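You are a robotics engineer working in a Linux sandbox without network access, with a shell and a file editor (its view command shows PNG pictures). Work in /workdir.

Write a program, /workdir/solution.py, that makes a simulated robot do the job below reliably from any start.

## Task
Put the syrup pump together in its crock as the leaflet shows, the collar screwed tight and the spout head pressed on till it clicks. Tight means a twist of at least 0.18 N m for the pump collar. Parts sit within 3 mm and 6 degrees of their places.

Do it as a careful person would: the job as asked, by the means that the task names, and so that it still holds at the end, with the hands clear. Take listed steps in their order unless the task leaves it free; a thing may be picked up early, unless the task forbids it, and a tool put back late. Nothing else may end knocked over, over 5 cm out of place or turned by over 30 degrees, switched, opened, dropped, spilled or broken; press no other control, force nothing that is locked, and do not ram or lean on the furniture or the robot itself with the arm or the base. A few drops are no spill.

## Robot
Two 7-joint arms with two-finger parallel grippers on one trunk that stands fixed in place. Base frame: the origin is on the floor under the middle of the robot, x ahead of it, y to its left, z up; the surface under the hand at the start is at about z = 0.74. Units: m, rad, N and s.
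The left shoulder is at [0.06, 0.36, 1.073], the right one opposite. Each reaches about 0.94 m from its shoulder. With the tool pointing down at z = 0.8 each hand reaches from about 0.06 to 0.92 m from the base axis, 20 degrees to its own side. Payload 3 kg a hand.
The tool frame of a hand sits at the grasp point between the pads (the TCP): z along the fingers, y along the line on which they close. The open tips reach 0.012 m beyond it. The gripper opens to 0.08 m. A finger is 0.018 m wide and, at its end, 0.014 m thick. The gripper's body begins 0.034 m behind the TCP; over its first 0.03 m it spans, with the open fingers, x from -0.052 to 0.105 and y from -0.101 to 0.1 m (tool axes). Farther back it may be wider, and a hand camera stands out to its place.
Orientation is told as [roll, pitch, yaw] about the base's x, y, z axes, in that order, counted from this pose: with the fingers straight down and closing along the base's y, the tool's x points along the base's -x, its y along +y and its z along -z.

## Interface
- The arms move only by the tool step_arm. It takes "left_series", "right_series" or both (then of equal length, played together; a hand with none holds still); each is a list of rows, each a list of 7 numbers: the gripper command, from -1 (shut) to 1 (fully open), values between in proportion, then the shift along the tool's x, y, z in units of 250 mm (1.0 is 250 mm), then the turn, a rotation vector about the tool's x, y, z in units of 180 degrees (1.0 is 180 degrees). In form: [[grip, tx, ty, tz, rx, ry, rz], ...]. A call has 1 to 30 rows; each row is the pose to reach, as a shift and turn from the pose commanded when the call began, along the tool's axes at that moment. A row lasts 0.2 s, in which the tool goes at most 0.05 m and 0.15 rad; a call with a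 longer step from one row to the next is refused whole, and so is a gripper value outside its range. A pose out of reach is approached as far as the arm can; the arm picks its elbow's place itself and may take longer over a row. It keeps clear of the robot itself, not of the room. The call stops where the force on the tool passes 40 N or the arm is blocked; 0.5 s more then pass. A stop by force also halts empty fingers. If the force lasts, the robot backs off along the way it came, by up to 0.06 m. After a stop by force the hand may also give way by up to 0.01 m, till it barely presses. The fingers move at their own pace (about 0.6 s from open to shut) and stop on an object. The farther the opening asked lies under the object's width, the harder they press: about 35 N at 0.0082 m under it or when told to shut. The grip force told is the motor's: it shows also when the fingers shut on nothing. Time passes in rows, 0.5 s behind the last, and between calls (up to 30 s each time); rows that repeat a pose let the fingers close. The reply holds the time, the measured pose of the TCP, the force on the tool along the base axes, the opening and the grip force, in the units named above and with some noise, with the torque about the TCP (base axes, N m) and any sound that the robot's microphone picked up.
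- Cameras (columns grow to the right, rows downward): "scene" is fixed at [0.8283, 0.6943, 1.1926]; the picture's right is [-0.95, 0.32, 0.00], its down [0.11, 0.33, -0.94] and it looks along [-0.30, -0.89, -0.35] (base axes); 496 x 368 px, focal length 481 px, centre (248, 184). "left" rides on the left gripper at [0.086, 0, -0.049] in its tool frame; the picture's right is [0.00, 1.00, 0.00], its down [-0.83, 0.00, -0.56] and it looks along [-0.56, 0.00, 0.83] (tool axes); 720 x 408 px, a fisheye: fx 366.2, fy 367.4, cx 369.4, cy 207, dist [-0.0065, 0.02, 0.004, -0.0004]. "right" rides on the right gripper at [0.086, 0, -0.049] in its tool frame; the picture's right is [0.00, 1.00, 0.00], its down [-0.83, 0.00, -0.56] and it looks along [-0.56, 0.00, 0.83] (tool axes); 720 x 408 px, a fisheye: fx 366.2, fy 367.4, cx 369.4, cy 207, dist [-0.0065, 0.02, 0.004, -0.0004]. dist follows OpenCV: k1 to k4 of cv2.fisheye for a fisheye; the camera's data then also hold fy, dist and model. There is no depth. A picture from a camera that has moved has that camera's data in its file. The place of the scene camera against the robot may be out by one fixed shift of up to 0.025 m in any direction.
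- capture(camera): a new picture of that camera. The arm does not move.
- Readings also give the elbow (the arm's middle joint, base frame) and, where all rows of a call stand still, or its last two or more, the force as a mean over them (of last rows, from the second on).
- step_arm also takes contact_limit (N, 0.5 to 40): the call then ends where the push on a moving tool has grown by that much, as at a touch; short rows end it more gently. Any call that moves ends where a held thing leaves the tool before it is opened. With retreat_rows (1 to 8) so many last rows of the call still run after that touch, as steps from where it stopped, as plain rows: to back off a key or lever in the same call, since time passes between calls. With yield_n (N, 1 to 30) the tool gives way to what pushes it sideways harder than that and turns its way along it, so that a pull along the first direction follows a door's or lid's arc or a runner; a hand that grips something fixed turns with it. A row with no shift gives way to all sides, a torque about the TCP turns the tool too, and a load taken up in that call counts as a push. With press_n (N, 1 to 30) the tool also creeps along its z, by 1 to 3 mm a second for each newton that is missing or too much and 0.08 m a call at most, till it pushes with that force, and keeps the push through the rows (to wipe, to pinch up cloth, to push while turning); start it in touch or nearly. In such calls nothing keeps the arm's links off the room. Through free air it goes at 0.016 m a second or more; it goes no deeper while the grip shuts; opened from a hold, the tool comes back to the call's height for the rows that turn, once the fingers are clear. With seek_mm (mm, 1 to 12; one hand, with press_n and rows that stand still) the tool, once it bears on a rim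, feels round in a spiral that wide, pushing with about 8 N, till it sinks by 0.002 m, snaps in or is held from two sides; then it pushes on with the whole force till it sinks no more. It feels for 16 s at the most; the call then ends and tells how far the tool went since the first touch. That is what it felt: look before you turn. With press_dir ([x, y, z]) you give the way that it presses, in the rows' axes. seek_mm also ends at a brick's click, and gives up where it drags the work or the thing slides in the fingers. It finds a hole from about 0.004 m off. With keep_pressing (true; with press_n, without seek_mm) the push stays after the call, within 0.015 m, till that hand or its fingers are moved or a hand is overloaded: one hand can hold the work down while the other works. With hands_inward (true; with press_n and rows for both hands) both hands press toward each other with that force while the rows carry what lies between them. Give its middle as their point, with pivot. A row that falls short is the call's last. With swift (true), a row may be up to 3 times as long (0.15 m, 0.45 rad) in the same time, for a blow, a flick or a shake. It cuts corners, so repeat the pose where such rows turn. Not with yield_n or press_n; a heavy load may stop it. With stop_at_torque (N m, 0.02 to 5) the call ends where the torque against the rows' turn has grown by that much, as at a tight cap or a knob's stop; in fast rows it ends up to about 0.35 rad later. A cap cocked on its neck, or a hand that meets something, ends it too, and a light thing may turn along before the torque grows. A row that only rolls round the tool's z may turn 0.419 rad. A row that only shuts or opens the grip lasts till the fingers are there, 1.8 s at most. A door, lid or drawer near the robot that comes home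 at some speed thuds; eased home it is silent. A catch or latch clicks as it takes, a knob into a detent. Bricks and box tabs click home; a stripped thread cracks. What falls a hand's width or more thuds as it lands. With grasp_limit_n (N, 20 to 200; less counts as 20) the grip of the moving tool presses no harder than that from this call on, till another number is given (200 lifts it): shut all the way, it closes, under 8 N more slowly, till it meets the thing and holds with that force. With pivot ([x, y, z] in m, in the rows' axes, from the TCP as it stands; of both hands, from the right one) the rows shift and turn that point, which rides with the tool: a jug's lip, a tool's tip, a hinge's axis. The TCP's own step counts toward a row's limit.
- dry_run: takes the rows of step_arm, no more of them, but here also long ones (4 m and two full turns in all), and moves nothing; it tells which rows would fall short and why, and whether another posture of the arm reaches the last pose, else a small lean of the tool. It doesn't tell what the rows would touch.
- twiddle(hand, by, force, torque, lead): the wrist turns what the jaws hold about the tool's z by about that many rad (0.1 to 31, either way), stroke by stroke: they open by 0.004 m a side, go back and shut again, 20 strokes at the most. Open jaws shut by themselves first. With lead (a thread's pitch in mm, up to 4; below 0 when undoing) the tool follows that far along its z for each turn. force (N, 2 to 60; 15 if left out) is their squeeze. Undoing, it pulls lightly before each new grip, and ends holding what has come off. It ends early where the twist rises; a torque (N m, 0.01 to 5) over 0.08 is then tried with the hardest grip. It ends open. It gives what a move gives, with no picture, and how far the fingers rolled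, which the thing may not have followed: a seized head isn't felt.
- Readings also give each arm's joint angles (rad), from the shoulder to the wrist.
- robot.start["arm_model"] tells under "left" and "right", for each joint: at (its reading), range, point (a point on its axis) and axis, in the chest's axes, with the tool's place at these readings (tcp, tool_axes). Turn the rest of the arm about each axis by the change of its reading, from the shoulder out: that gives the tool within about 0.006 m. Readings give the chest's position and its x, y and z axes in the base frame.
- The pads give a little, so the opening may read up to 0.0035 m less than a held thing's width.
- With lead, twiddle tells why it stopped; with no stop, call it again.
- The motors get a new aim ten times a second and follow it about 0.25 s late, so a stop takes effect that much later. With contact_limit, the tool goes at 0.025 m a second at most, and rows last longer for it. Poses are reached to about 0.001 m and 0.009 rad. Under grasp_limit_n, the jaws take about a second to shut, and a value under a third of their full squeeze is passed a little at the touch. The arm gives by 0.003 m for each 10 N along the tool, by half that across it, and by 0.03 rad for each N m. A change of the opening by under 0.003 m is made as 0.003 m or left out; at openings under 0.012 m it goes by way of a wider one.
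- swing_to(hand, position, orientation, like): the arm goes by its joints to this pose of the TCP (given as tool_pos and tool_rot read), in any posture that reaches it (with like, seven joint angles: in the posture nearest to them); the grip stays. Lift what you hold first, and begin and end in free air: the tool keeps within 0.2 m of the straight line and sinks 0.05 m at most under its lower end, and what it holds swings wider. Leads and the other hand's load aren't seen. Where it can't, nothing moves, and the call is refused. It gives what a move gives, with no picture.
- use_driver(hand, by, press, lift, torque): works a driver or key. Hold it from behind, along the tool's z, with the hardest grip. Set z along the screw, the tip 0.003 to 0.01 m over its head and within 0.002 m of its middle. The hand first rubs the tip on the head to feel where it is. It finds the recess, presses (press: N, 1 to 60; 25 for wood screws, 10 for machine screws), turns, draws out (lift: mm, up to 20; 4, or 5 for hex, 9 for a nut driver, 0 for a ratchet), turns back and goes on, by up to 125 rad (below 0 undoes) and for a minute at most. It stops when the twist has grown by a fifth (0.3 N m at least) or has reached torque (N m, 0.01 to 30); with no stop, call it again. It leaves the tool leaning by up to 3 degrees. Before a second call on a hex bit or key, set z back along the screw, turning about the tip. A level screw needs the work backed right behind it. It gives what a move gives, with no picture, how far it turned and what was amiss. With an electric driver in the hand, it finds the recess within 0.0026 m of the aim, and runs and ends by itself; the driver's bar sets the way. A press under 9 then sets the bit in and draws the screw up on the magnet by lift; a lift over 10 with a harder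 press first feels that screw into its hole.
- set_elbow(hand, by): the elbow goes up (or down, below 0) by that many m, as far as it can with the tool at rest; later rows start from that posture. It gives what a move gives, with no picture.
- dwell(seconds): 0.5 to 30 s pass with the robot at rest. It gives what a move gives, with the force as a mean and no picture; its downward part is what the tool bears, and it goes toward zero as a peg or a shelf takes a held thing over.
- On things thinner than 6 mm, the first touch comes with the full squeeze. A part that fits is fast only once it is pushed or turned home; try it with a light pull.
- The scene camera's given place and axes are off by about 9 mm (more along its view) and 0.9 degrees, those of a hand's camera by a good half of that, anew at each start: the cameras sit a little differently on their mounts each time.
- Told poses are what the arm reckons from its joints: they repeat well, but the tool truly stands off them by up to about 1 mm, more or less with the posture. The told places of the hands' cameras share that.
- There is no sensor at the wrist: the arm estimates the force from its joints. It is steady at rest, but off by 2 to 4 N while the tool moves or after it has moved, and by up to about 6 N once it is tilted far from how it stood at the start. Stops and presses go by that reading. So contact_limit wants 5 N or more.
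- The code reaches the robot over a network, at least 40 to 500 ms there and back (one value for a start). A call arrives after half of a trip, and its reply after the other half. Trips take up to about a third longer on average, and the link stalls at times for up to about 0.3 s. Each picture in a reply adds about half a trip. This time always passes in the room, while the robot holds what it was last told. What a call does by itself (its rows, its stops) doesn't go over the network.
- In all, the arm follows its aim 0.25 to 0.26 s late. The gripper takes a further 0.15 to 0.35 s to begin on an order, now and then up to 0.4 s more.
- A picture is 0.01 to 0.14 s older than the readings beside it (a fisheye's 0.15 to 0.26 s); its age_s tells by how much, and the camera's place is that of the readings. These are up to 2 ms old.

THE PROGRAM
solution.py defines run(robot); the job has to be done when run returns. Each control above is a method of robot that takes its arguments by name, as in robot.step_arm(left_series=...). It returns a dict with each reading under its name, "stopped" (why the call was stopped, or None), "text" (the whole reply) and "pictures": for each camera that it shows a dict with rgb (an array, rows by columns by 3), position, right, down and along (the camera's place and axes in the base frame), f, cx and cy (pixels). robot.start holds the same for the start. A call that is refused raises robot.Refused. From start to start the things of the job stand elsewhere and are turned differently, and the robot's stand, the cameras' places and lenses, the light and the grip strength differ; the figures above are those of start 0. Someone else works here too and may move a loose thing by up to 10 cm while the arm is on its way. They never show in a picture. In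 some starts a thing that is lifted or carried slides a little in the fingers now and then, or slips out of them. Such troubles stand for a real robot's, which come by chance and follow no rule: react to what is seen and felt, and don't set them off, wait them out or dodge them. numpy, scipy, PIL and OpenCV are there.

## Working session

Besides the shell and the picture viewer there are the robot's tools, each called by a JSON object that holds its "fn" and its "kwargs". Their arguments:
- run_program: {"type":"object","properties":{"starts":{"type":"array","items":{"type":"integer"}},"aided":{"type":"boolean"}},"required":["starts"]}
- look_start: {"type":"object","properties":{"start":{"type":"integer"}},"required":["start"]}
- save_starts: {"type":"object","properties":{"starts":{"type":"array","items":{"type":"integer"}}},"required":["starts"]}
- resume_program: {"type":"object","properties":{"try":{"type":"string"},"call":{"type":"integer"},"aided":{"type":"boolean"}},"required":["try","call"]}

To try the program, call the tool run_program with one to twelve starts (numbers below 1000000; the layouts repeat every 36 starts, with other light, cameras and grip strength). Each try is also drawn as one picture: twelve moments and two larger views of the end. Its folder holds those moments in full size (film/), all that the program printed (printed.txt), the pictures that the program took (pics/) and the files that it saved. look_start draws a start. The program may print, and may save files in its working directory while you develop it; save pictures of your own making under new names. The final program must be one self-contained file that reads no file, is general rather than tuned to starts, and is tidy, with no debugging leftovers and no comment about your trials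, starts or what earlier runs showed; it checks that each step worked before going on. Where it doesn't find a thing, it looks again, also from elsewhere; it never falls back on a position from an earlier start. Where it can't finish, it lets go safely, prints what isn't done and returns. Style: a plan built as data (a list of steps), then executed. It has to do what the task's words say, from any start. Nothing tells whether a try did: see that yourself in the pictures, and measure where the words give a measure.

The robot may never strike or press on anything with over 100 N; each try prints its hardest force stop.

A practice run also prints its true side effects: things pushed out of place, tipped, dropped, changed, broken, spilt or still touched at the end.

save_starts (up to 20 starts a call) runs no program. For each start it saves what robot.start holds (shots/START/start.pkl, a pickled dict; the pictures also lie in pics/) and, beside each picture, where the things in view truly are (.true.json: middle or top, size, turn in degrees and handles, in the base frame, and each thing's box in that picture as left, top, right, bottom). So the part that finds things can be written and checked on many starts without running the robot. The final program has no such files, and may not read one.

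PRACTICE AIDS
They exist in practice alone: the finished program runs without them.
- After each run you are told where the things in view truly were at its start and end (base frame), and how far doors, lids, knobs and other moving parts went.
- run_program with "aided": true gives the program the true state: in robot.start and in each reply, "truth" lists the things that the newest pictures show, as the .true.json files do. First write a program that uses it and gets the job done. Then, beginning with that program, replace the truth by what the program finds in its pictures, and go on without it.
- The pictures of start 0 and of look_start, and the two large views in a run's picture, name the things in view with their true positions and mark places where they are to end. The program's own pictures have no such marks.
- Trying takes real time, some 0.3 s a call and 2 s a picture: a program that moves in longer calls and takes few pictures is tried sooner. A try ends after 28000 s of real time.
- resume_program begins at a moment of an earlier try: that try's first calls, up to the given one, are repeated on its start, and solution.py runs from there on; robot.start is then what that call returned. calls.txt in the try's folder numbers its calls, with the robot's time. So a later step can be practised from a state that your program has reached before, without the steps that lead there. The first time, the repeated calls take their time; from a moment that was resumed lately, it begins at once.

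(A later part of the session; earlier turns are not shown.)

```bash
cd /workdir; cat src/80_job.py
```

```text
# ---------------------------------------------------------------- the job

ATTEMPTS = 6
NUDGES = np.vstack([np.zeros(3), circle(6)[[0, 2, 4, 1, 3, 5]]])
TIGHT_TORQUE = 0.4  # well over the 0.18 N m asked for, as the arm feels a twist only roughly


def seen_in_hand(view, body):
    """The held body where the view shows it: it may have slid or tipped between the fingers."""
    def fitted(guess):
        held = inv(view.hand) @ guess.frame
        spread = np.array([0.0002, 0.0001, 0.0001, 0.002, 0.003])
        return fit_edges([view], lambda n: body.at(view.hand @ frame_of(n[:3], (*n[3:], 0)) @ held), spread, (5, 3, 2, 2))

    near, near_share = fitted(body)
    far, far_share = fitted(slide_to_edges([view], body.moved(-0.012 * UP), [UP], 0.013))
    note("in hand", near_share, (near.foot - body.foot) * 1e3, np.degrees(difference(body.frame, near.frame)[1]), far_share, (far.foot - body.foot) * 1e3)
    return far if far_share > max(0.35, near_share + 0.1) else near


def sits_right(step, seat, part, above=0.0):
    """Whether the part is in its place, or on its axis and up to so far above it."""
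    shift = part.top - part.at(seat).top
    askew = norm(difference(seat, part.frame)[1]) if step.kind is SPOUT else part.tilt
    return norm(shift - np.clip(shift[2], 0, above) * UP) < 0.0027 and askew < 0.09


class Job:
    def __init__(self, robot):
        self.link = Link(robot)
        self.scene = Scene(self.link)
        self.mishaps = Trouble, robot.Refused
        self.to_do = list(PLAN)
        self.carried = None  # the grasp on a part that may still be put back
        self.failed = []  # the tool frames in which the present part couldn't be taken

    def take(self, grasp):
        scene, step, arm = self.scene, grasp.step, grasp.arm
        kind, taking = step.kind, grasp.start @ inv(grasp.held)
        scene.loose[kind] = scene.loose[kind].at(grasp.start)
        scene.swing(arm, taking, grasp.taking_posture)
        arm.jaws(step.gape)
        arm.go(raised(taking, HOVER))
        arm.feel(raised(scene.confirm(arm, kind) @ inv(grasp.held), 0.035))
        taking = scene.confirm(arm, kind) @ inv(grasp.held)
        arm.creep(raised(taking, 0.035))
        self.failed.append(taking)
        if arm.feel(taking) > 0.003:
            raise Trouble(f"something is in the hand's way at the {kind.name}")
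        arm.creep(taking)
        arm.jaws(0, 4, grasp_limit_n=step.squeeze)
        note("shut", kind.name, arm.opening, arm.read("gripper_force"))
        part = scene.loose.pop(kind)
        if step.finish != "lay aside":
            was = part
            part = settle([scene.look(arm)], kind, part, 0.002)
            note("gripped", kind.name, (part.foot - was.foot) @ arm.frame[:3, :3] * 1e3, truth=(kind, part))
        grasp.start, grasp.held = part.frame, inv(arm.frame) @ part.frame
        self.carried = grasp
        arm.move(raised(taking, 0.006), step=0.0003 if kind is SEAL else 0.002)
        self.check_hold(grasp)
        self.failed.pop()

    def check_hold(self, grasp):
        grasp.arm.hold(3)
        note("holds", grasp.step.kind.name, grasp.arm.opening)
        if not grasp.step.widths[0] <= grasp.arm.opening <= grasp.step.widths[1]:
            raise Trouble(f"the fingers don't hold the {grasp.step.kind.name}")

    def carry(self, grasp, goal, posture):
        """Carries the held part to over this frame of it."""
        load = Body(grasp.step.kind.lathes, grasp.held).surface()
        grasp.arm.go(raised(grasp.arm.frame, 0.015), step=0.005)
        self.scene.carry_over(grasp.arm, load, goal @ inv(grasp.held), posture)

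    def put_down(self, grasp, goal, posture):
        """Sets the held part down in this frame of it, and lets go."""
        arm, down = grasp.arm, goal @ inv(grasp.held)
        if norm(arm.frame[:3, 3] - down[:3, 3]) > 0.025:
            self.carry(grasp, raised(goal, 0.06), posture)
            arm.go(raised(down, 0.04))
        arm.feel(down, 0.001)
        self.carried = None
        arm.let_go(grasp.step.gape)

    def aim(self, step, grasp, within):
        """Looks at the crock and the held part, and returns the tool frame that brings the part to its seat."""
        view = self.scene.look(grasp.arm)
        part = seen_in_hand(view, Body(step.kind.lathes, view.hand @ grasp.held))
        note("held", step.kind.name, truth=(step.kind, part))
        grasp.held = inv(view.hand) @ part.frame
        self.scene.track_crock([view], within, (part,))
        return frame_of(self.scene.seat(step)[:3, 3] - grasp.end[:3, 3]) @ grasp.end @ inv(grasp.held)

    def lower(self, step, grasp):
        """Brings the held part over its seat and lowers it in, feeling for the way where it catches."""
        scene, arm = self.scene, grasp.arm
        entry = scene.crock.surface()[:, 2].max() - scene.seat(step)[2, 3]
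        self.carry(grasp, raised(grasp.end, entry + 0.025 - step.short), grasp.putting_posture)
        self.check_hold(grasp)
        home = self.aim(step, grasp, 0.008)
        beyond = 0 if step.finish == "drop in" else 0.004
        for reach in (0.0013, 0.0026):
            arm.go(raised(home, entry + 0.02), step=0.01)
            home = self.aim(step, grasp, 0.004)
            for nudge in reach * NUDGES:
                goal = frame_of(nudge) @ home
                arm.creep(raised(goal, min(arm.frame[2, 3] - home[2, 3], entry) + 0.004))
                left = arm.feel(raised(goal, step.short - beyond), beyond + 0.0015) - beyond
                note("lowered", step.kind.name, left * 1e3, (arm.frame - home)[:2, 3] * 1e3, truth=(step.kind, None))
                self.check_hold(grasp)
                if left < 0.003:
                    self.carried = None
                    return
        raise Trouble(f"the {step.kind.name} doesn't go in")

    def click_on(self, arm):
        for force in (10, 20, 25, 30, 30):
            reply = arm.press(force, 10)
            note("press", force, arm.frame[:3, 3], reply.get("heard"))
            if reply.get("heard"):
                return
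        raise Trouble("the spout head doesn't click")

    def place(self, step):
        """Brings the part from the table to its seat, by way of a free spot if it has to be set up first."""
        scene, kind = self.scene, step.kind
        if kind is SPOUT:
            scene.read_label()
        for _ in range(4):
            if kind not in scene.loose:
                raise Trouble(f"the {kind.name} is not to be seen")
            spot, obstacles = scene.free_spot(kind), scene.obstacles(kind)
            grasps = [best_grasp(arm, ways, obstacles, self.failed)
                      for ways in ways_to_fit(step, scene.loose[kind], scene.seat(step), spot, len(self.failed)) for arm in scene.arms]
            grasp = min(filter(None, grasps), key=lambda grasp: grasp.cost, default=None)
            if not grasp:
                raise Trouble(f"the {kind.name} is out of reach")
            note("grasp", kind.name, grasp.step.finish, grasp.arm.side, grasp.cost, *[np.degrees(np.arccos(min(1, -(f @ inv(grasp.held))[2, 2]))) for f in (grasp.start, grasp.end)])
            self.take(grasp)
            if grasp.step.finish != "lay aside":
                self.lower(step, grasp)
                if step.finish == "click on":
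                    self.click_on(grasp.arm)
                grasp.arm.let_go(step.gape)
                return
            self.put_down(grasp, grasp.end, grasp.putting_posture)
            scene.examine(kind, spot)
        raise Trouble(f"the {kind.name} doesn't stay upright")

    def reach_over(self, step, tips, width):
        """Brings an upright hand over the seated part. Returns its arm and the frame with the fingertips at this height on the part."""
        scene = self.scene
        arm = scene.nearest_arm(scene.crock.foot)

        def frame():
            return hand_frame(scene.seat(step)[:3, 3] + (tips + 0.012) * UP, arm.facing(scene.crock.foot))

        view = scene.look_from(arm, raised(frame(), 0.035))
        scene.track_crock([view], 0.008, (Body(step.kind.lathes, scene.seat(step)),))
        arm.jaws(width)
        arm.creep(raised(frame(), 0.02))
        return arm, frame()

    def push_home(self, step):
        arm, flange = self.reach_over(step, 0.112, 0.03)
        arm.feel(raised(flange, -0.004))
        arm.press(15)
        note("pushed", (arm.frame - flange)[2, 3] * 1e3, truth=(step.kind, None))
        arm.go(raised(flange, 0.04), step=0.01)

    def is_tight(self, arm):
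        """Twists what is between the jaws slowly, while pressing the crock onto the table so that it doesn't turn along."""
        arm.jaws(0, 4, grasp_limit_n=200)
        for rows in (30, 20):
            arm.press(28)
            stroke = [(np.zeros(3), 0.02 * (row + 1) * UP) for row in range(rows)]
            stopped = arm.play(stroke, press_n=28, stop_at_torque=TIGHT_TORQUE)["stopped"]
            note("tight", stopped, arm.read("moment"), truth=(COLLAR, None))
            if "torque" not in (stopped or ""):
                return False
        return True

    def screw_tight(self, step, part):
        above = part.foot[2] - self.scene.seat(step)[2, 3]
        arm, grip = self.reach_over(step, above + step.tips, step.gape)
        if arm.feel(grip) > 0.003:
            raise Trouble("something is in the hand's way at the collar")
        for _ in range(18):
            arm.creep(grip)
            reply = self.link.call("twiddle", hand=arm.side, by=3.0, force=30, torque=0.08, lead=3)
            note("twiddle", reply["fingers rolled"], reply["stopped"], arm.frame[:3, 3], truth=(COLLAR, None))
            sunk = 0.003 * reply["fingers rolled"] / (2 * np.pi)
            grip, above = raised(grip, -np.clip(above, 0, sunk)), above - sunk
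            if reply["stopped"]:
                if self.is_tight(arm):
                    arm.let_go(step.gape)
                    return
                arm.move(raised(arm.frame, 0.001))
                arm.jaws(step.gape, 3)
        raise Trouble("the collar doesn't get tight")

    def free_hands(self):
        """Puts back what a hand still holds, and takes the hands away."""
        grasp, self.carried = self.carried, None
        try:
            if grasp:
                grasp.arm.hold(3)
                if grasp.arm.opening > 0.002:
                    self.put_down(grasp, grasp.start, grasp.taking_posture)
        except self.mishaps as mishap:
            print(f"Putting back failed: {mishap}.")
        for arm in self.scene.arms:
            if arm.frame[2, 3] < TRAVEL_Z - 0.03:
                arm.let_go(arm.opening + (0.016 if arm.grip == -1 else 0))

    def look_again(self, step):
        """Finds everything anew. Returns the step's part if it is on its seat; if it is elsewhere, it waits as loose."""
        scene = self.scene
        scene.find_crock()
        views = [view for arm in scene.arms[::-1] for view in scene.sweep(arm)]
        scene.survey([step.kind for step in self.to_do], views)
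        part = scene.on_seat(step)
        if part and sits_right(step, scene.seat(step), part, step.short + 0.001 if step.finish in ("push home", "screw tight") else 0):
            scene.loose.pop(step.kind, None)
            return part
        if part:
            scene.loose[step.kind] = part
        elif not scene.track_down(step.kind, views):
            scene.track_down(step.kind, [view for arm in scene.arms for view in scene.sweep(arm, WIDE_SWEEP)])
        return None

    def fit(self, step, again):
        scene = self.scene
        part = self.look_again(step) if again else None
        if not part:
            self.place(step)
        if step.finish == "push home":
            self.push_home(step)
        if step.finish == "screw tight":
            part = part or scene.on_seat(step)
            if not part or not sits_right(step, scene.seat(step), part, step.short + 0.001):
                raise Trouble("the collar doesn't sit on the neck")
            self.screw_tight(step, part)
        part = scene.on_seat(step)
        if not part or not sits_right(step, scene.seat(step), part):
            raise Trouble(f"the {step.kind.name} is not in its place")
        if step.finish != "drop in":
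            scene.join(step.kind, part)

    def prepare(self, again):
        scene = self.scene
        for arm in sorted(scene.arms, key=lambda arm: -abs(arm.frame[1, 3])):
            arm.park()
        scene.find_crock()
        scene.survey([step.kind for step in PLAN], [view for arm in scene.arms[::-1] for view in scene.calibrate(arm)])

    def persist(self, action):
        """Does something, with new attempts after mishaps. Returns whether it got done."""
        self.failed = []
        for attempt in range(ATTEMPTS):
            try:
                action(attempt > 0)
                return True
            except self.mishaps as mishap:
                note("TROUBLE", mishap, truth=(self.to_do[0].kind, None))
                self.free_hands()
        return False

    def work(self):
        if self.persist(self.prepare):
            while self.to_do and self.persist(partial(self.fit, self.to_do[0])):
                self.to_do.pop(0)
        for arm in self.scene.arms:
            arm.park()


def run(robot):
    job = Job(robot)
    try:
        job.work()
    except job.mishaps as mishap:
        print(f"Stopped: {mishap}.")
    if job.to_do:
        print(f"Not done: {', '.join(step.kind.name for step in job.to_do)}.")
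    else:
        print("The pump is put together, the collar is tight and the spout head has clicked.")
```

```bash
cd /workdir; cat src/00_head.py src/05_frames.py src/10_arm.py src/60_plan.py
```

```text
"""Assembles the syrup pump in its crock, in the order that the leaflet shows."""
from copy import copy
from dataclasses import dataclass, replace
from functools import cached_property, lru_cache, partial

import cv2
import numpy as np
from numpy.linalg import inv, norm
from scipy import ndimage
from scipy.spatial import Delaunay, cKDTree
from scipy.spatial.transform import Rotation

UP = np.array([0.0, 0.0, 1.0])
TABLE_Z = 0.74


class Trouble(Exception):
    """Something didn't go as planned."""
# ---------------------------------------------------------------- frames


def frame_of(shift=(0, 0, 0), turn=(0, 0, 0)):
    """A frame is a 4 x 4 matrix; turn is a rotation vector."""
    frame = np.eye(4)
    frame[:3, :3] = cv2.Rodrigues(np.array(turn, float))[0]
    frame[:3, 3] = shift
    return frame


def frame_with(origin, axes):
    return frame_of(origin, Rotation.from_matrix(np.transpose(axes)).as_rotvec())


def hand_frame(point, yaw=0.0, pitch=0.0, roll=0.0):
    """The tool frame at a point. Without angles the fingers point down and the camera is on the near side."""
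    return frame_with(point, Rotation.from_euler("xyz", [roll, pitch, yaw]).apply(np.diag([-1.0, 1.0, -1.0])))


def raised(frame, by):
    return frame_of(by * UP) @ frame


def carry(frame, points):
    return points @ frame[:3, :3].T + frame[:3, 3]


def difference(start, end):
    """The shift, in base axes, and the turn, in the start's axes, that lead from one frame to the other."""
    return end[:3, 3] - start[:3, 3], Rotation.from_matrix(start[:3, :3].T @ end[:3, :3]).as_rotvec()


def line(start, end, step):
    """Up to 30 frames, about step apart, that lead straight from one frame to the other."""
    shift, turn = difference(start, end)
    count = int(min(30, np.ceil(max(norm(shift) / step, norm(turn) / 0.12, 1))))
    return np.array([frame_of(share * shift) @ start @ frame_of(turn=share * turn) for share in np.arange(1, count + 1) / count])


def unit(vectors):
    return vectors / (norm(vectors, axis=-1, keepdims=True) + 1e-12)


def wrap(angle):
    return (angle + np.pi) % (2 * np.pi) - np.pi


def bearing(vector):
    return np.arctan2(vector[1], vector[0])


def ramp(values, zero, one):
    return np.clip((values - zero) / (one - zero), 0, 1)
# ---------------------------------------------------------------- arms

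TRAVEL_Z = 1.10
STRAIGHT_ELBOW = 0.45
EASY_POSTURE = (0.0, 0.3, 0.0, 1.6, 0.0, 1.3, 0.0)
TOUCH = 6.0
FELL_SHORT = "it fell short"


class Chain:
    """An arm's joints. The third is kept at zero, which keeps the elbow up."""

    def __init__(self, model, chest):
        self.at = np.array(model["at"])
        self.low, self.high = np.array(model["range"]).T
        self.low[3] = STRAIGHT_ELBOW
        self.points = carry(chest, np.array(model["point"]))
        self.axes = unit(np.array(model["axis"])) @ chest[:3, :3].T
        self.tool = chest @ frame_with(model["tcp"], model["tool_axes"])

    def place(self, angles):
        """For each row of angles: the joints' points, their axes, and the tool frame."""
        moved, joint = np.tile(np.eye(4), (2, len(angles), 1, 1))
        points, axes = [], []
        for point, axis, turns in zip(self.points, self.axes, (angles - self.at).T):
            points.append(moved[:, :3, :3] @ point + moved[:, :3, 3])
            axes.append(moved[:, :3, :3] @ axis)
            joint[:, :3, :3] = Rotation.from_rotvec(turns[:, None] * axis).as_matrix()
            joint[:, :3, 3] = point - joint[:, :3, :3] @ point
            moved = moved @ joint
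        return np.stack(points, 1), np.stack(axes, 1), moved @ self.tool

    def solve(self, frames, like=EASY_POSTURE):
        """For each tool frame: the joint angles, and how far the tightest of them is from its end (-1 if out of reach)."""
        angles = np.broadcast_to(like, (len(frames), 7)) * [1, 1, 0, 1, 1, 1, 0]
        for _ in range(16):
            points, axes, tool = self.place(angles)
            miss = np.hstack([frames[:, :3, 3] - tool[:, :3, 3], 0.3 * (frames[:, :3, 2] - tool[:, :3, 2])])
            slopes = np.dstack([np.cross(axes, tool[:, None, :3, 3] - points), 0.3 * np.cross(axes, tool[:, None, :3, 2])])
            slopes[:, [2, 6]] = 0
            change = np.linalg.solve(slopes @ slopes.transpose(0, 2, 1) + 1e-4 * np.eye(7), slopes @ miss[..., None])[..., 0]
            angles = np.clip(angles + 0.5 * change / np.maximum(np.abs(change).max(1, keepdims=True), 0.5), self.low, self.high)
        now, wanted = tool[:, :3, 0], frames[:, :3, 0]
        roll = np.arctan2((np.cross(now, wanted) * axes[:, 6]).sum(1), (now * wanted).sum(1))
        middle = (self.low[6] + self.high[6]) / 2
        angles[:, 6] = middle + wrap(roll - middle)
        slack = np.minimum(angles - self.low, self.high - angles).min(1)
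        return angles, np.where(norm(miss, axis=1) < 0.001, slack, -1.0)


class Link:
    """Calls the robot and keeps its newest readings."""

    def __init__(self, robot):
        self.robot = robot
        self.readings = dict(robot.start)

    def call(self, control, **arguments):
        reply = getattr(self.robot, control)(**arguments)
        self.readings.update(reply)
        return reply


class Arm:
    """Moves one hand to tool frames given in the base frame."""

    def __init__(self, link, side):
        self.link, self.side = link, side
        chest = frame_with(link.readings["chest position"], link.readings["chest axes"])
        self.chain = Chain(link.readings["arm_model"][side], chest)
        self.shoulder = self.chain.points[0]
        self.outward = np.sign(self.shoulder[1])
        self.grip = 1.0
        self.mount = np.eye(4)  # where the camera truly sits, from where it is told to

    def read(self, name):
        return np.array(self.link.readings[f"{self.side}_{name}"], float)

    @property
    def frame(self):
        return hand_frame(self.read("tool_pos"), *self.read("tool_rot")[::-1])

    @property
    def opening(self):
        return float(self.read("opening"))

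    def play(self, steps, **options):
        """Plays shifts and turns along the tool's axes, one pair a row."""
        rows = [[self.grip, *map(float, np.divide(shift, 0.25)), *map(float, np.divide(turn, np.pi))] for shift, turn in steps]
        return self.link.call("step_arm", **{f"{self.side}_series": rows}, **options)

    def hold(self, rows=2, **options):
        return self.play([(np.zeros(3), np.zeros(3))] * rows, **options)

    def jaws(self, width, rows=2, **options):
        self.grip = float(np.clip(width / 0.04 - 1, -1, 1))
        return self.hold(rows, **options)

    def visit(self, frames, **options):
        """Goes through the frames, one a row. Returns why it didn't get to the last, or None."""
        start = self.frame
        moves = [difference(start, frame) for frame in frames]
        stopped = self.play([(shift @ start[:3, :3], turn) for shift, turn in moves], **options)["stopped"]
        shift, turn = difference(self.frame, frames[-1])
        return stopped or (FELL_SHORT if norm(shift) > 0.008 or norm(turn) > 0.06 else None)

    def move(self, goal, step=0.035, **options):
        return self.visit(line(self.frame, goal, step), **options)

    def check(self, stopped):
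        if stopped:
            raise Trouble(f"the {self.side} arm stopped: {stopped}")

    def follow(self, frames):
        for first in range(0, len(frames), 30):
            part = frames[first:first + 30]
            stopped = self.visit(part)
            self.check(self.move(part[-1]) if stopped == FELL_SHORT else stopped)

    def go(self, goal, step=0.035):
        self.follow(line(self.frame, goal, step))

    def creep(self, goal):
        """Goes to a goal nearby with care; friction in the joints makes the repeats necessary."""
        for _ in range(3):
            self.go(goal, step=0.01)
            if norm(difference(self.frame, goal)[0]) < 0.0003:
                break

    def feel(self, goal, near=0.002, force=TOUCH):
        """Goes toward the goal till it is that near or something is in the way, and returns how far is left."""
        left, progress = norm(difference(self.frame, goal)[0]), np.inf
        while left > near and progress > 0.0025:
            shift = difference(self.frame, goal)[0]
            self.move(frame_of(shift * (min(0.06 / left, 1) - 1)) @ goal, step=0.002, contact_limit=force)
            progress = left - norm(difference(self.frame, goal)[0])
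            left -= progress
        return left

    def press(self, force, rows=8):
        return self.hold(rows, press_n=force, press_dir=(-UP @ self.frame[:3, :3]).tolist())

    def let_go(self, width):
        self.move(raised(self.frame, 0.001))
        self.jaws(max(width, self.opening), 3)
        self.move(self.frame @ frame_of(-0.015 * UP), step=0.005)
        self.go(raised(self.frame, 0.045), step=0.015)

    def nearest_in_reach(self, frame, like=EASY_POSTURE):
        """The frame, drawn toward the shoulder as far as it has to be, and the joint angles for it."""
        inward = unit((self.shoulder - frame[:3, 3]) * [1, 1, 0])
        frames = np.array([frame_of(by * inward) @ frame for by in np.arange(0, 0.4, 0.01)])
        angles, slack = self.chain.solve(frames, like)
        best = np.minimum(slack, 0.35).argmax()
        return frames[best], angles[best]

    def overhead(self, frame, like):
        return self.nearest_in_reach(raised(frame, max(TRAVEL_Z - frame[2, 3], 0)), like)

    def rise(self):
        if self.frame[2, 3] < TRAVEL_Z - 0.03:
            self.go(self.overhead(self.frame, self.read("joint angles"))[0])

    def arc(self, start, end, like):
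        """Tool frames, one a row, and their joint points, on a level way along which the joints turn evenly."""
        now = self.read("joint angles")
        first, last = self.chain.solve(start[None], now)[0][0], self.chain.solve(end[None], like)[0][0]
        first[6] = now[6] + wrap(first[6] - now[6])
        shares = np.linspace(0, 1, 300)[:, None]
        joints, _, frames = self.chain.place(first + shares * (last - first))
        frames[:, 2, 3] = np.linspace(start[2, 3], end[2, 3], len(frames))
        frames[-1] = end
        moves = [difference(*pair) for pair in zip(frames, frames[1:])]
        time = np.cumsum([0] + [max(norm(shift) / 0.04, norm(turn) / 0.12) for shift, turn in moves])
        rows = np.minimum(np.searchsorted(time, np.linspace(0, time[-1], int(time[-1]) + 2)[1:]), len(frames) - 1)
        rows[-1] = len(frames) - 1
        return frames[rows], joints[rows]

    def swing(self, goal, like=EASY_POSTURE):
        """Rises, and swings over the things on the table till it is over the goal."""
        self.rise()
        above, angles = self.overhead(goal, like)
        roll_pitch_yaw = Rotation.from_matrix(above[:3, :3] @ hand_frame(np.zeros(3))[:3, :3]).as_euler("xyz")
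        try:
            self.check(self.link.call("swing_to", hand=self.side, position=above[:3, 3].tolist(),
                                      orientation=roll_pitch_yaw.tolist(), like=angles.tolist())["stopped"])
        except self.link.robot.Refused:
            note("swing refused")
            self.follow(self.arc(self.frame, above, angles)[0])

    def park(self):
        place = np.array([0.38, 0.5 * self.outward, TRAVEL_Z + 0.02])
        if norm(self.frame[:3, 3] - place) > 0.03:
            self.swing(hand_frame(place))

    def facing(self, point):
        """The yaw at which the wrist is near the middle of its range when the hand is over the point."""
        return bearing(point - self.shoulder) - 0.5 * self.outward
# ---------------------------------------------------------------- the plan


@dataclass(frozen=True)
class Step:
    """How one part is fitted. Heights and widths are in m."""
    kind: Kind
    finish: str  # "set down", "push home", "drop in", "screw tight", "click on" or "lay aside"
    tips: float  # the fingertips' height over the part's foot
    gape: float  # the jaws' opening around the part
    widths: tuple  # the least and the most that they are open when they hold it
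    seat: float = 0.0  # the part's foot over the crock's, when it is home
    short: float = 0.001  # how far over its seat the part is when the hand has lowered it
    guide: Kind = CROCK  # the thing on whose axis it goes
    aside: float = 0.0  # how far from the part's axis the jaws close
    squeeze: float = 40.0  # in N


PLAN = [
    Step(SEAL, "set down", tips=0.002, gape=0.016, widths=(0.002, 0.008), seat=0.135, aside=0.0175),
    Step(BARREL, "push home", tips=0.1035, gape=0.066, widths=(0.041, 0.047), seat=0.0335, short=0.0015),
    Step(BALL, "drop in", tips=0.0025, gape=0.032, widths=(0.011, 0.018), seat=0.055, short=0.091, guide=BARREL),
    Step(SPRING, "drop in", tips=0.038, gape=0.042, widths=(0.02, 0.026), seat=0.06, short=0.05, guide=BARREL),
    Step(PLUNGER, "set down", tips=0.046, gape=0.036, widths=(0.009, 0.014), seat=0.11, guide=BARREL),
    Step(COLLAR, "screw tight", tips=0.0175, gape=0.076, widths=(0.05, 0.057), seat=0.1274, short=0.009),
    Step(RING, "set down", tips=0.003, gape=0.044, widths=(0.022, 0.028), seat=0.151, short=0.0),
    Step(SPOUT, "click on", tips=0.0105, gape=0.056, widths=(0.03, 0.038), seat=0.177, short=0.0087),
]

# The post fills the seal, so the seal is squeezed off it and laid on the table, to be taken by its wall from there.
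OFF_POST = Step(SEAL, "lay aside", tips=0.0013, gape=0.058, widths=(0.003, 0.024), squeeze=20.0)
```

```bash
cd /workdir; cat src/70_scene.py src/50_parts.py dev/hook.py
```

```text
# ---------------------------------------------------------------- keeping track of the table

# Where the hands look from: x, y and pitch. A sweep counts from the crock, with y toward the arm's own side.
FIRST_LOOKS = [(0.56, 0.2, 0.5), (0.56, -0.2, 0.5), (0.4, -0.4, 0.4), (0.4, 0.4, 0.4), (0.4, 0.05, 0.2), (0.7, 0.05, 0.3)]
SWEEP = [(-0.22, 0.22, 0.4), (-0.06, 0.22, 0.45), (0.1, 0.22, 0.1), (0.1, 0.04, 0.1), (-0.06, 0.04, 0.45), (-0.22, 0.04, 0.4)]
WIDE_SWEEP = [(-0.3, 0.12, 0.55), (-0.3, 0.4, 0.5), (-0.1, 0.45, 0.3), (0.15, 0.4, 0.1), (0.25, 0.15, 0.0), (0.0, 0.12, 0.3)]


class Scene:
    """Looks through the hands' cameras, and keeps what they have shown."""

    def __init__(self, link):
        self.link = link
        self.arms = Arm(link, "left"), Arm(link, "right")
        self.crock = Body(CROCK.lathes, np.eye(4))  # with the parts fitted so far; its x axis points to the label
        self.fitted = {CROCK: np.eye(4)}  # their frames in the crock's, by kind
        self.loose = {}  # the parts that wait, by kind
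        self.stands = self.clutter = self.on_table = np.zeros((0, 3))

    def others(self, kind):
        return [self.crock, *(body for other, body in self.loose.items() if other is not kind)]

    def obstacles(self, kind=None):
        """The solid points and the clutter that a hand has to avoid when it fetches this kind."""
        return columns(np.vstack([self.stands, *(body.surface() for body in self.others(kind))])), columns(self.clutter)

    def seat(self, step):
        return self.crock.frame @ frame_of((*self.fitted[step.guide][:2, 3], step.seat))

    def join(self, kind, body):
        """Adds a fitted part to the crock. Its top shows best, so it is taken to reach straight down from there."""
        self.fitted[kind] = frame_of(carry(inv(self.crock.frame), body.top) - norm(body.top - body.foot) * UP)
        self.crock = self.crock.joined(body.at(self.crock.frame @ self.fitted[kind]))

    def free_spot(self, kind):
        """A point on the table, amid the things, with room for the hand and not far from this part."""
        points = np.vstack(self.obstacles(kind))
        spots = Patch(self.crock.foot, 0.3, 0.01).points.reshape(-1, 3)
        spots = spots[Delaunay(self.on_table[:, :2]).find_simplex(spots[:, :2]) >= 0]
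        room = [cKDTree(points[points[:, 2] > TABLE_Z + height, :2]).query(spots[:, :2])[0] - wanted
                for height, wanted in ((0, 0.075), (0.035, 0.125))]
        way = norm(spots - self.loose[kind].foot, axis=1) + norm(spots - self.crock.foot, axis=1) + 10 * ramp(spots[:, 0], 0.65, 1.65)
        return spots[(np.minimum(room, 0).sum(0) - 0.05 * way).argmax()]

    def nearest_arm(self, point):
        return min(self.arms, key=lambda arm: norm(arm.shoulder - point))

    def swing(self, arm, frame, like=EASY_POSTURE):
        for other in self.arms:
            if other is not arm:
                other.park()
        arm.swing(frame, like)

    def carry_over(self, arm, load, goal, like):
        """Carries a load, given as points in the tool frame, to over the goal, as low as the things on the way allow."""
        obstacles = self.obstacles()
        things = cKDTree(np.vstack(obstacles))
        lowest = max(goal[2, 3], arm.frame[2, 3])
        for z in np.arange(lowest, max(lowest, TRAVEL_Z) + 0.03, 0.03):
            start, end = (raised(frame, z - frame[2, 3]) for frame in (arm.frame, goal))
            start, end = arm.nearest_in_reach(start, arm.read("joint angles"))[0], arm.nearest_in_reach(end, like)[0]
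            frames, joints = arm.arc(start, end, like)
            if (things.query(np.vstack([carry(frame, load) for frame in (start, *frames)]))[0].min() > 0.012
                    and all(crowding(*row, 0.08, *obstacles, margin=0.015) < 1 for row in zip(frames[:-1], joints))):
                break
        note("carry", z, goal[2, 3], len(frames))
        arm.follow(np.vstack([line(arm.frame, start, 0.035), frames]))

    def look(self, arm):
        self.link.call("dwell", seconds=0.5)
        return View(self.link.call("capture", camera=arm.side)["pictures"][arm.side], arm)

    def look_from(self, arm, frame):
        """A view from this tool frame, or from as near to it as there is reach and room."""
        frame, angles = arm.nearest_in_reach(frame)
        joints, obstacles = arm.chain.place(angles[None])[0][0], self.obstacles()
        while frame[2, 3] < TRAVEL_Z and crowding(frame, joints, 0.08, *obstacles, margin=0.005) > 1:
            frame, joints = raised(frame, 0.01), joints + 0.01 * UP
        frame = arm.nearest_in_reach(frame)[0]
        self.swing(arm, frame)
        if frame[2, 3] < TRAVEL_Z - 0.005:
            arm.go(frame)
        return self.look(arm)

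    def look_round(self, point, turns):
        arm = self.nearest_arm(point)
        return [self.look_from(arm, hand_frame(point, arm.facing(point) + turn)) for turn in turns]

    def look_into_crock(self):
        arm = self.nearest_arm(self.crock.foot)
        tipped = [hand_frame(np.zeros(3), arm.facing(self.crock.foot) + turn, 0.35) for turn in (0, 1, -1, 2, -2)]
        frames = np.array([frame_of(self.crock.foot + 0.31 * UP - carry(frame, LENS)) @ frame for frame in tipped])
        return self.look_from(arm, frames[np.minimum(arm.chain.solve(frames)[1], 0.36).argmax()])

    def sweep(self, arm, places=SWEEP):
        x, y, _ = self.crock.foot
        return [self.look_from(arm, hand_frame((max(x + ahead, 0.3), y + aside * arm.outward, TRAVEL_Z - 0.02), pitch=pitch))
                for ahead, aside, pitch in places]

    def find_crock(self):
        views = []
        for x, y, pitch in FIRST_LOOKS:
            views.append(self.look_from(self.arms[y < 0], hand_frame((x, y, TRAVEL_Z), pitch=pitch)))
            for rating, body in search(views, CROCK, Patch((0.6, 0), 0.55, 0.004))[:1] if len(views) > 1 else []:
                note("first look", rating, body.foot)
                if rating > 0.3:
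                    self.crock = self.crock.at(frame_of(body.foot - self.crock.foot) @ self.crock.frame)
                    return
        raise Trouble("the crock is not to be seen")

    def track_crock(self, views, within, others=()):
        crock = settle(views, CROCK, self.crock, within, others)
        match = outline_match(views, crock, others)
        note("crock", match, (crock.foot - self.crock.foot) * 1e3, truth=(CROCK, crock))
        if match < 0.3:
            raise Trouble("the crock is not where it was")
        self.crock = crock

    def read_label(self):
        """Looks at the crock from its label's side, and measures where the label faces."""
        front = self.crock.frame[:3, 0]
        spot = self.crock.foot + 0.13 * front + 0.32 * UP
        arm = min(self.arms, key=lambda arm: abs(wrap(bearing(-front) - arm.facing(spot))))
        views = [self.look_from(arm, hand_frame(spot, bearing(-front)))]
        self.track_crock(views, 0.008)
        angle, clear = label_bearing(views, self.crock)
        self.crock = self.crock.at(frame_of(self.crock.foot, angle * UP))
        note("label", np.degrees(angle), clear, truth=(CROCK, self.crock))
        if clear < 0.3:
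            raise Trouble("the crock's label is not to be seen")

    def calibrate(self, arm):
        """Works out how the arm's camera sits, from views of the crock all round; returns the views."""
        views, (x, y, _) = self.sweep(arm), self.crock.foot
        for z, turn in ((1.07, -1.9), (1.07, 0), (1.07, 1.9), (0.93, 1.9), (0.93, 0), (0.93, -1.9)):
            views.append(self.look_from(arm, hand_frame((x, y, z), arm.facing(self.crock.foot) + turn)))

        def arrange(numbers):
            arm.mount = frame_of(numbers[2:5], numbers[5:])
            return self.crock.moved((*numbers[:2], 0))

        crock, share = fit_edges(views, arrange, np.repeat([0.0033, 0.0013, 0.0027], (2, 3, 3)), (24, 16, 10, 6, 4, 2, 2))
        note("calibrated", arm.side, share, crock.foot)
        if share < 0.45:
            raise Trouble(f"the {arm.side} camera's views of the crock don't agree")
        self.crock = crock
        return views

    def survey(self, kinds, views):
        """Finds the crock, those of these kinds that stand upright, and whatever else is on the table."""
        self.track_crock(best_views(views, self.crock, ()), 0.012)
        self.crock = self.crock.at(frame_of(self.crock.foot, label_bearing(views, self.crock)[0] * UP))
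        self.loose = {}
        for kind in kinds:
            for rating, body in search(views, kind, Patch(self.crock.foot, 0.46, 0.002), (self.crock,))[:1]:
                note("found", kind.name, rating, body.foot, truth=(kind, body))
                if rating > 0.3:
                    self.loose[kind] = body
        bodies = self.others(None)
        self.on_table = np.vstack([self.on_table, *(body.surface() for body in bodies)])
        points = standing_points([view.without(bodies) for view in views], Patch(self.crock.foot, 0.48, 0.0025))
        self.stands = np.vstack([self.stands, stand_tops(points, self.crock.foot, self.loose.get(SEAL))])
        known = np.vstack([self.stands, *(body.surface() for body in bodies)])
        self.clutter = np.vstack([self.clutter[self.clutter[:, 2] > TABLE_Z + 0.12], clutter_among(points, known)])

    def examine(self, kind, point):
        """Looks for a part from close by, however it may lie, and notes it if it is near this point."""
        self.loose.pop(kind, None)
        views, others = self.look_round(point * [1, 1, 0] + (TABLE_Z + 0.15) * UP, (1.3, 0, -1.3)), self.others(kind)
        bodies = [body for _, body in search(views, kind, Patch(point, 0.08, 0.002), others, or_fallen=True)[:4]]
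        if kind is SEAL:
            bodies = [fit_pose(views, kind, body, others, free=True) for body in bodies]
        rating, body = max(((likeness(views, kind, body, others), body) for body in bodies), key=lambda entry: entry[0], default=(0, None))
        note("examined", kind.name, rating, *([body.middle, np.degrees(body.tilt)] if body else []), truth=(kind, None))
        if rating > 0.42:
            self.loose[kind] = body
            self.clutter = self.clutter[cKDTree(body.surface()[:, :2]).query(self.clutter[:, :2])[0] > 0.012]
        return kind in self.loose

    def track_down(self, kind, views):
        """Searches the views for a part that may have fallen, and examines the likeliest places."""
        self.loose.pop(kind, None)
        places = []
        for rating, body in search(views, kind, Patch(self.crock.foot, 0.55, 0.002), self.others(kind), or_fallen=True):
            if rating > 0.12 and len(places) < 4 and all(norm(body.middle - place) > 0.05 for place in places):
                places.append(body.middle)
                note("candidate", kind.name, rating, body.middle, np.degrees(body.tilt), truth=(kind, None))
        return any(self.examine(kind, place) for place in places)

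    def confirm(self, arm, kind):
        """Looks at a waiting part from the hand that is over it, and returns its frame."""
        views, others = [self.look(arm)], self.others(kind)
        body = settle(views, kind, self.loose[kind], 0.005, others)
        match = outline_match(views, body, others)
        note("confirm", kind.name, match, body.foot, truth=(kind, body))
        if match < 0.28:
            raise Trouble(f"the {kind.name} is not where it was")
        self.loose[kind] = body
        return body.frame

    def on_seat(self, step):
        """Looks the part's seat over, and returns the part as it sits there, or None."""
        kind, part = step.kind, Body(step.kind.lathes, self.seat(step))
        if step.finish == "drop in":
            view = self.look_into_crock()
            self.track_crock([view], 0.008)
            barrel = Body(BARREL.lathes, self.crock.frame @ self.fitted[BARREL])
            part = part.at(self.seat(step))
            note("inside", kind.name, blue_patches(view, barrel), outline_match([view], part, (barrel,)), truth=(kind, part))
            return part if (blue_patches(view, barrel) > 1.15 if kind is BALL else outline_match([view], part, (barrel,)) > 0.3) else None
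        views = self.look_round(part.top + 0.055 * UP, (0.8, -0.8))
        self.track_crock(views, 0.008, (part,))
        part = slide_to_edges(views, part.at(raised(self.seat(step), 0.005)), [UP], 0.008, (self.crock,))
        part = fit_pose(views, kind, part, (self.crock,), free=True)
        rating = likeness(views, kind, part, (self.crock,))
        note("on seat", kind.name, rating, (part.top - part.at(self.seat(step)).top) * 1e3, np.degrees(difference(self.seat(step), part.frame)[1]), truth=(kind, part))
        return part if rating > 0.3 else None
# ---------------------------------------------------------------- the things of the job


def tinted(hue, spread, least, most=1.5):
    """Rates each pixel from 0 to 1: how near it is to this hue, with a saturation from least to most."""
    def rate(view):
        hues, saturations, _ = cv2.split(view.colours)
        off = np.abs((hues - hue + 180) % 360 - 180)
        return ramp(off, 2 * spread, spread) * ramp(saturations, 0.6 * least, least) * ramp(saturations, most + 0.1, most)
    return rate


def dark(most):
    """Rates each pixel from 0 to 1: how near it is to a grey no lighter than most."""
    def rate(view):
        _, saturations, values = cv2.split(view.colours)
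        return ramp(values, most + 0.15, most) * ramp(saturations * values, 0.09, 0.05)
    return rate


def glittering(view):
    """Rates each pixel from 0 to 1: how grey the picture is around it, and how busy in all directions."""
    _, saturations, values = cv2.split(view.colours)
    along_x, along_y = slopes_of(np.log(values + 0.1))
    xx, yy, xy, tint, light = (cv2.GaussianBlur(image, (0, 0), 2) for image in (
        along_x ** 2, along_y ** 2, along_x * along_y, saturations * values, values))
    busy = np.sqrt(np.maximum((xx + yy) / 2 - np.hypot((xx - yy) / 2, xy), 0))
    return ramp(busy, 0.012, 0.04) * ramp(tint, 0.12, 0.07) * ramp(light, 0.25, 0.4)


@lru_cache(32)
def rated(view, colour):
    return colour(view) * view.open


@dataclass(frozen=True)
class Kind:
    name: str
    lathes: tuple
    colour: object  # rates the pixels of a view
    spot: tuple  # the level discs or rings where that colour shows: inner radius, outer radius, heights
    falls: tuple = ()  # how else it may come to rest: its turn about its axis and its tilt, in degrees
    stands: tuple = (0.0,)  # how far over the table it may stand
    vague: float = 0.008  # how far off the first guess at its place may be
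    plain: bool = False  # its outside is as grey as shadows are, and only its mouth has the colour


POST = 0.016  # the height at which the seal waits on its post
CROCK = Kind("crock", (Lathe((0, 0), (51, 0), (56, 6), (56, 102), (52, 110), (23.4, 120), (23.4, 138), (21.25, 138),
                             (21.25, 135), (17, 135), (17, 113), (0, 113), creases=(4, 7, 9)),),
             tinted(42, 7, 0.18, 0.45), (0.028, 0.052, 0.112), vague=0.03)
SEAL = Kind("neck seal", (Lathe((16.2, 0), (20.4, 0), (20.4, 5.7), (16.2, 5.7), (16.2, 0), creases=(2, 3)),),
            tinted(4, 6, 0.4), (0.0165, 0.0205, 0.004), ((0, 18), (0, 35), (0, 60)), (0.0, POST))
BARREL = Kind("barrel", (Lathe((0, 0), (5.5, 0), (5.5, 13), (15, 17), (16, 22), (16, 108), (22.5, 108), (22.5, 111), (21.5, 112),
                               (14.5, 112), (13.3, 110.7), (13.3, 40), (0, 40), creases=(8, 10)),),
              dark(0.25), (0, 0.012, 0.111), ((0, 85.7),), vague=0.016, plain=True)
BALL = Kind("ball", (Sphere(8),), tinted(223, 10, 0.4), (0, 0.007, 0.008))
SPRING = Kind("spring", (Lathe((0, 0), (11.7, 1), (11.7, 49), (0, 50)),), glittering, (0, 0.010, 0.012, 0.027, 0.042), ((0, 90),))
PLUNGER = Kind("plunger", (Lathe((0, 0), (12.5, 0), (12.5, 14), (5.9, 14), (5.9, 66.5), (4, 67), (4, 78), (3, 79), (0, 79), creases=(2,)),),
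               tinted(44, 6, 0.6), (0, 0.006, 0.015, 0.04, 0.065), ((0, 97.5),))
COLLAR = Kind("collar", (Lathe((24, 0), (27.5, 0), (27.5, 23.6), (6.5, 23.6), (6.5, 20), (24, 20), (24, 0), creases=(2, 3)),),
              dark(0.5), (0.008, 0.027, 0.02), ((0, 90), (0, 180)))
RING = Kind("portion ring", (Lathe((7, 0), (13, 0), (13, 14.7), (7, 14.7), (7, 0), creases=(2, 3)),),
            tinted(127, 10, 0.3), (0.007, 0.013, 0.012), ((0, 90),))
SPOUT = Kind("spout head", (Lathe((0, 1), (4.4, 1), (4.4, 0), (16, 0), (16, 26), (18, 26.5), (14.8, 31), (0, 31), creases=(2, 6)),
                            Lathe((0, 17), (4, 18), (4, 62), (0, 65), seat=frame_of((0, 0, 0.019), (0, np.pi / 2, 0))),
                            Lathe((0, 0), (3.6, 2), (3.6, 14), (0, 17), seat=frame_of((0.063, 0, 0.019), (0, 2.45, 0)))),
             tinted(19, 6, 0.28), (0, 0.017, 0.025), ((77, 85.7), (-77, 85.7), (0, 180)))
# ---- dev hook
import pickle as _pk, time as _time
np.set_printoptions(precision=4, suppress=True, linewidth=200)
_KN = {'crock': 'syrup crock', 'neck seal': 'neck seal', 'barrel': 'pump barrel', 'ball': 'valve ball', 'spring': 'pump spring', 'plunger': 'pump plunger', 'portion ring': 'portion ring', 'collar': 'pump collar', 'spout head': 'spout head'}
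_G = dict(link=None, n=0, T={}, views=[], notes=[], job=None, quiet=[])
def _fmt(x):
    if isinstance(x, (float, np.floating)): return f'{x:.4g}'
    if isinstance(x, np.ndarray): return str(np.round(x, 4 if np.abs(x).max() < 1.5 and x.size == 3 and abs(x[2]) > 0.7 and abs(x[0]) > 0.2 else 1).tolist())
    return str(x)
def note(*a, truth=None):
    L = _G['link']; s = f"[{_G['n']}|{L.readings['clock']:.0f}|v{len(_G['views'])-1}] " + ' '.join(map(_fmt, a))
    if truth and _KN[truth[0].name] in _G['T']:
        t = _G['T'][_KN[truth[0].name]]; s += f" || T {t['centre']} tilt {t['tilt']} yaw {t['yaw']} z {t['foot_top_z']}"
        if truth[1] is not None:
            b = truth[1]; h = t['size'][2] / 2; c = carry(b.frame, np.array([0.028 if truth[0] is SPOUT else 0, 0, h])); s += f" err {np.round((c - t['centre']) * 1e3, 1).tolist()}"
            if truth[0] in (SPOUT, CROCK): s += f" dyaw {np.degrees(wrap(bearing(b.frame[:3, 0]) - np.radians(t['yaw'] - 90))):.1f}"
    _G['notes'].append(s); open('log.txt', 'a').write(s + '\n')
    if a[0] in ('TROUBLE',): print(s[:200])
_call = Link.call
def _logged(self, control, **kw):
    _G['link'] = self; _G['n'] += 1; r = _call(self, control, **kw)
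    for t in r.get('truth') or []:
        o = _G['T'].get(t['name']); _G['T'][t['name']] = t
        if o and norm(np.subtract(o['centre'], t['centre'])) > 0.004 and max(o['foot_top_z'][0], t['foot_top_z'][0]) < 0.757: note('MOVED', t['name'], o['centre'], t['centre'], t['tilt'])
    hs = [h for h in ('left', 'right') if h + '_series' in kw or kw.get('hand') == h]
    if r.get('stopped') or r.get('heard'): note('  stop', control, str(r.get('stopped'))[:110], r.get('heard'), *[np.array(r[h + k], float) for h in hs for k in ('_tool_pos', '_wrist_force')], *[r[h + '_opening'] for h in hs])
    J = _G['job']; t = _G['T'].get(_KN[J.to_do[0].kind.name]) if J and J.to_do else None
    if hs: open('trace.txt', 'a').write(f"[{_G['n']}|{r['clock']:.1f}] {control} {len(kw.get(hs[0] + '_series', ''))} " + ' '.join(f'{k}={v}' for k, v in kw.items() if k in ('contact_limit', 'press_n', 'grasp_limit_n', 'stop_at_torque', 'seek_mm')) + f" {hs[0][0]} " + ' '.join(str(r[hs[0] + k]) for k in ('_tool_pos', '_tool_rot', '_wrist_force', '_opening', '_gripper_force')) + f" Mz {r[hs[0] + '_moment'][2]} {str(r.get('stopped') or '')[:60]} {r.get('heard') or ''}" + (f" T {t['centre']} {t['tilt']} {t['yaw']}" if t else '') + '\n')
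    if control == 'capture':
        h = kw['camera']; L = self.readings; p = dict(r['pictures'][h]); p['rgb'] = cv2.imencode('.png', p['rgb'])[1]
        _G['views'].append(dict(pic=p, hand=h, pose=np.r_[L[h + '_tool_pos'], L[h + '_tool_rot']], w=L[h + '_opening'], q=L[h + '_joint angles'], T={k: v for k, v in _G['T'].items()}, n=_G['n']))
    return r
Link.call = _logged
_init = Job.__init__
def _newinit(self, robot): _init(self, robot); _G['job'] = self
Job.__init__ = _newinit
_fit = Job.fit
_KINDS = {k.name: k for k in (CROCK, *(s.kind for s in PLAN))}
def _newfit(self, step, again):
    S = self.scene
    _pk.dump(dict(crock=S.crock.frame, fitted={k.name: f for k, f in S.fitted.items()}, loose={k.name: b.frame for k, b in S.loose.items()}, stands=S.stands, clutter=S.clutter, on_table=S.on_table, mounts=[a.mount for a in S.arms],
                  grips=[a.grip for a in S.arms], left=len(self.to_do), again=again, failed=self.failed, model=self.link.readings['arm_model'], T=_G['T']), open(f"state_{_G['n']}.pkl", 'wb'))
    note('STEP', step.kind.name, again)
    return _fit(self, step, again)
Job.fit = _newfit
def _restore(robot, path):
    D = _pk.load(open(path, 'rb')); robot.start['arm_model'] = D['model']; J = Job(robot); S = J.scene; _G['link'] = J.link; _G['T'] = D['T']
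    S.crock = S.crock.at(D['crock'])
    for n, f in D['fitted'].items():
        if n != 'crock': S.join(_KINDS[n], Body(_KINDS[n].lathes, D['crock'] @ f))
    S.loose = {_KINDS[n]: Body(_KINDS[n].lathes, f) for n, f in D['loose'].items()}; S.stands, S.clutter, S.on_table = D['stands'], D['clutter'], D['on_table']
    for a, m, g in zip(S.arms, D['mounts'], D['grips']): a.mount, a.grip = m, g
    J.to_do = J.to_do[-D['left']:]; J.failed = D['failed']
    return J, D['again']
_run = run
def run(robot):
    t0 = _time.process_time()
    try: _run(robot)
    finally:
        J = _G['job']
        _pk.dump(dict(views=_G['views'], mounts={a.side: a.mount for a in J.scene.arms}, notes=_G['notes']), open('views.pkl', 'wb'))
        print('cpu', round(_time.process_time() - t0), 'calls', _G['n'], 'views', len(_G['views']))
```

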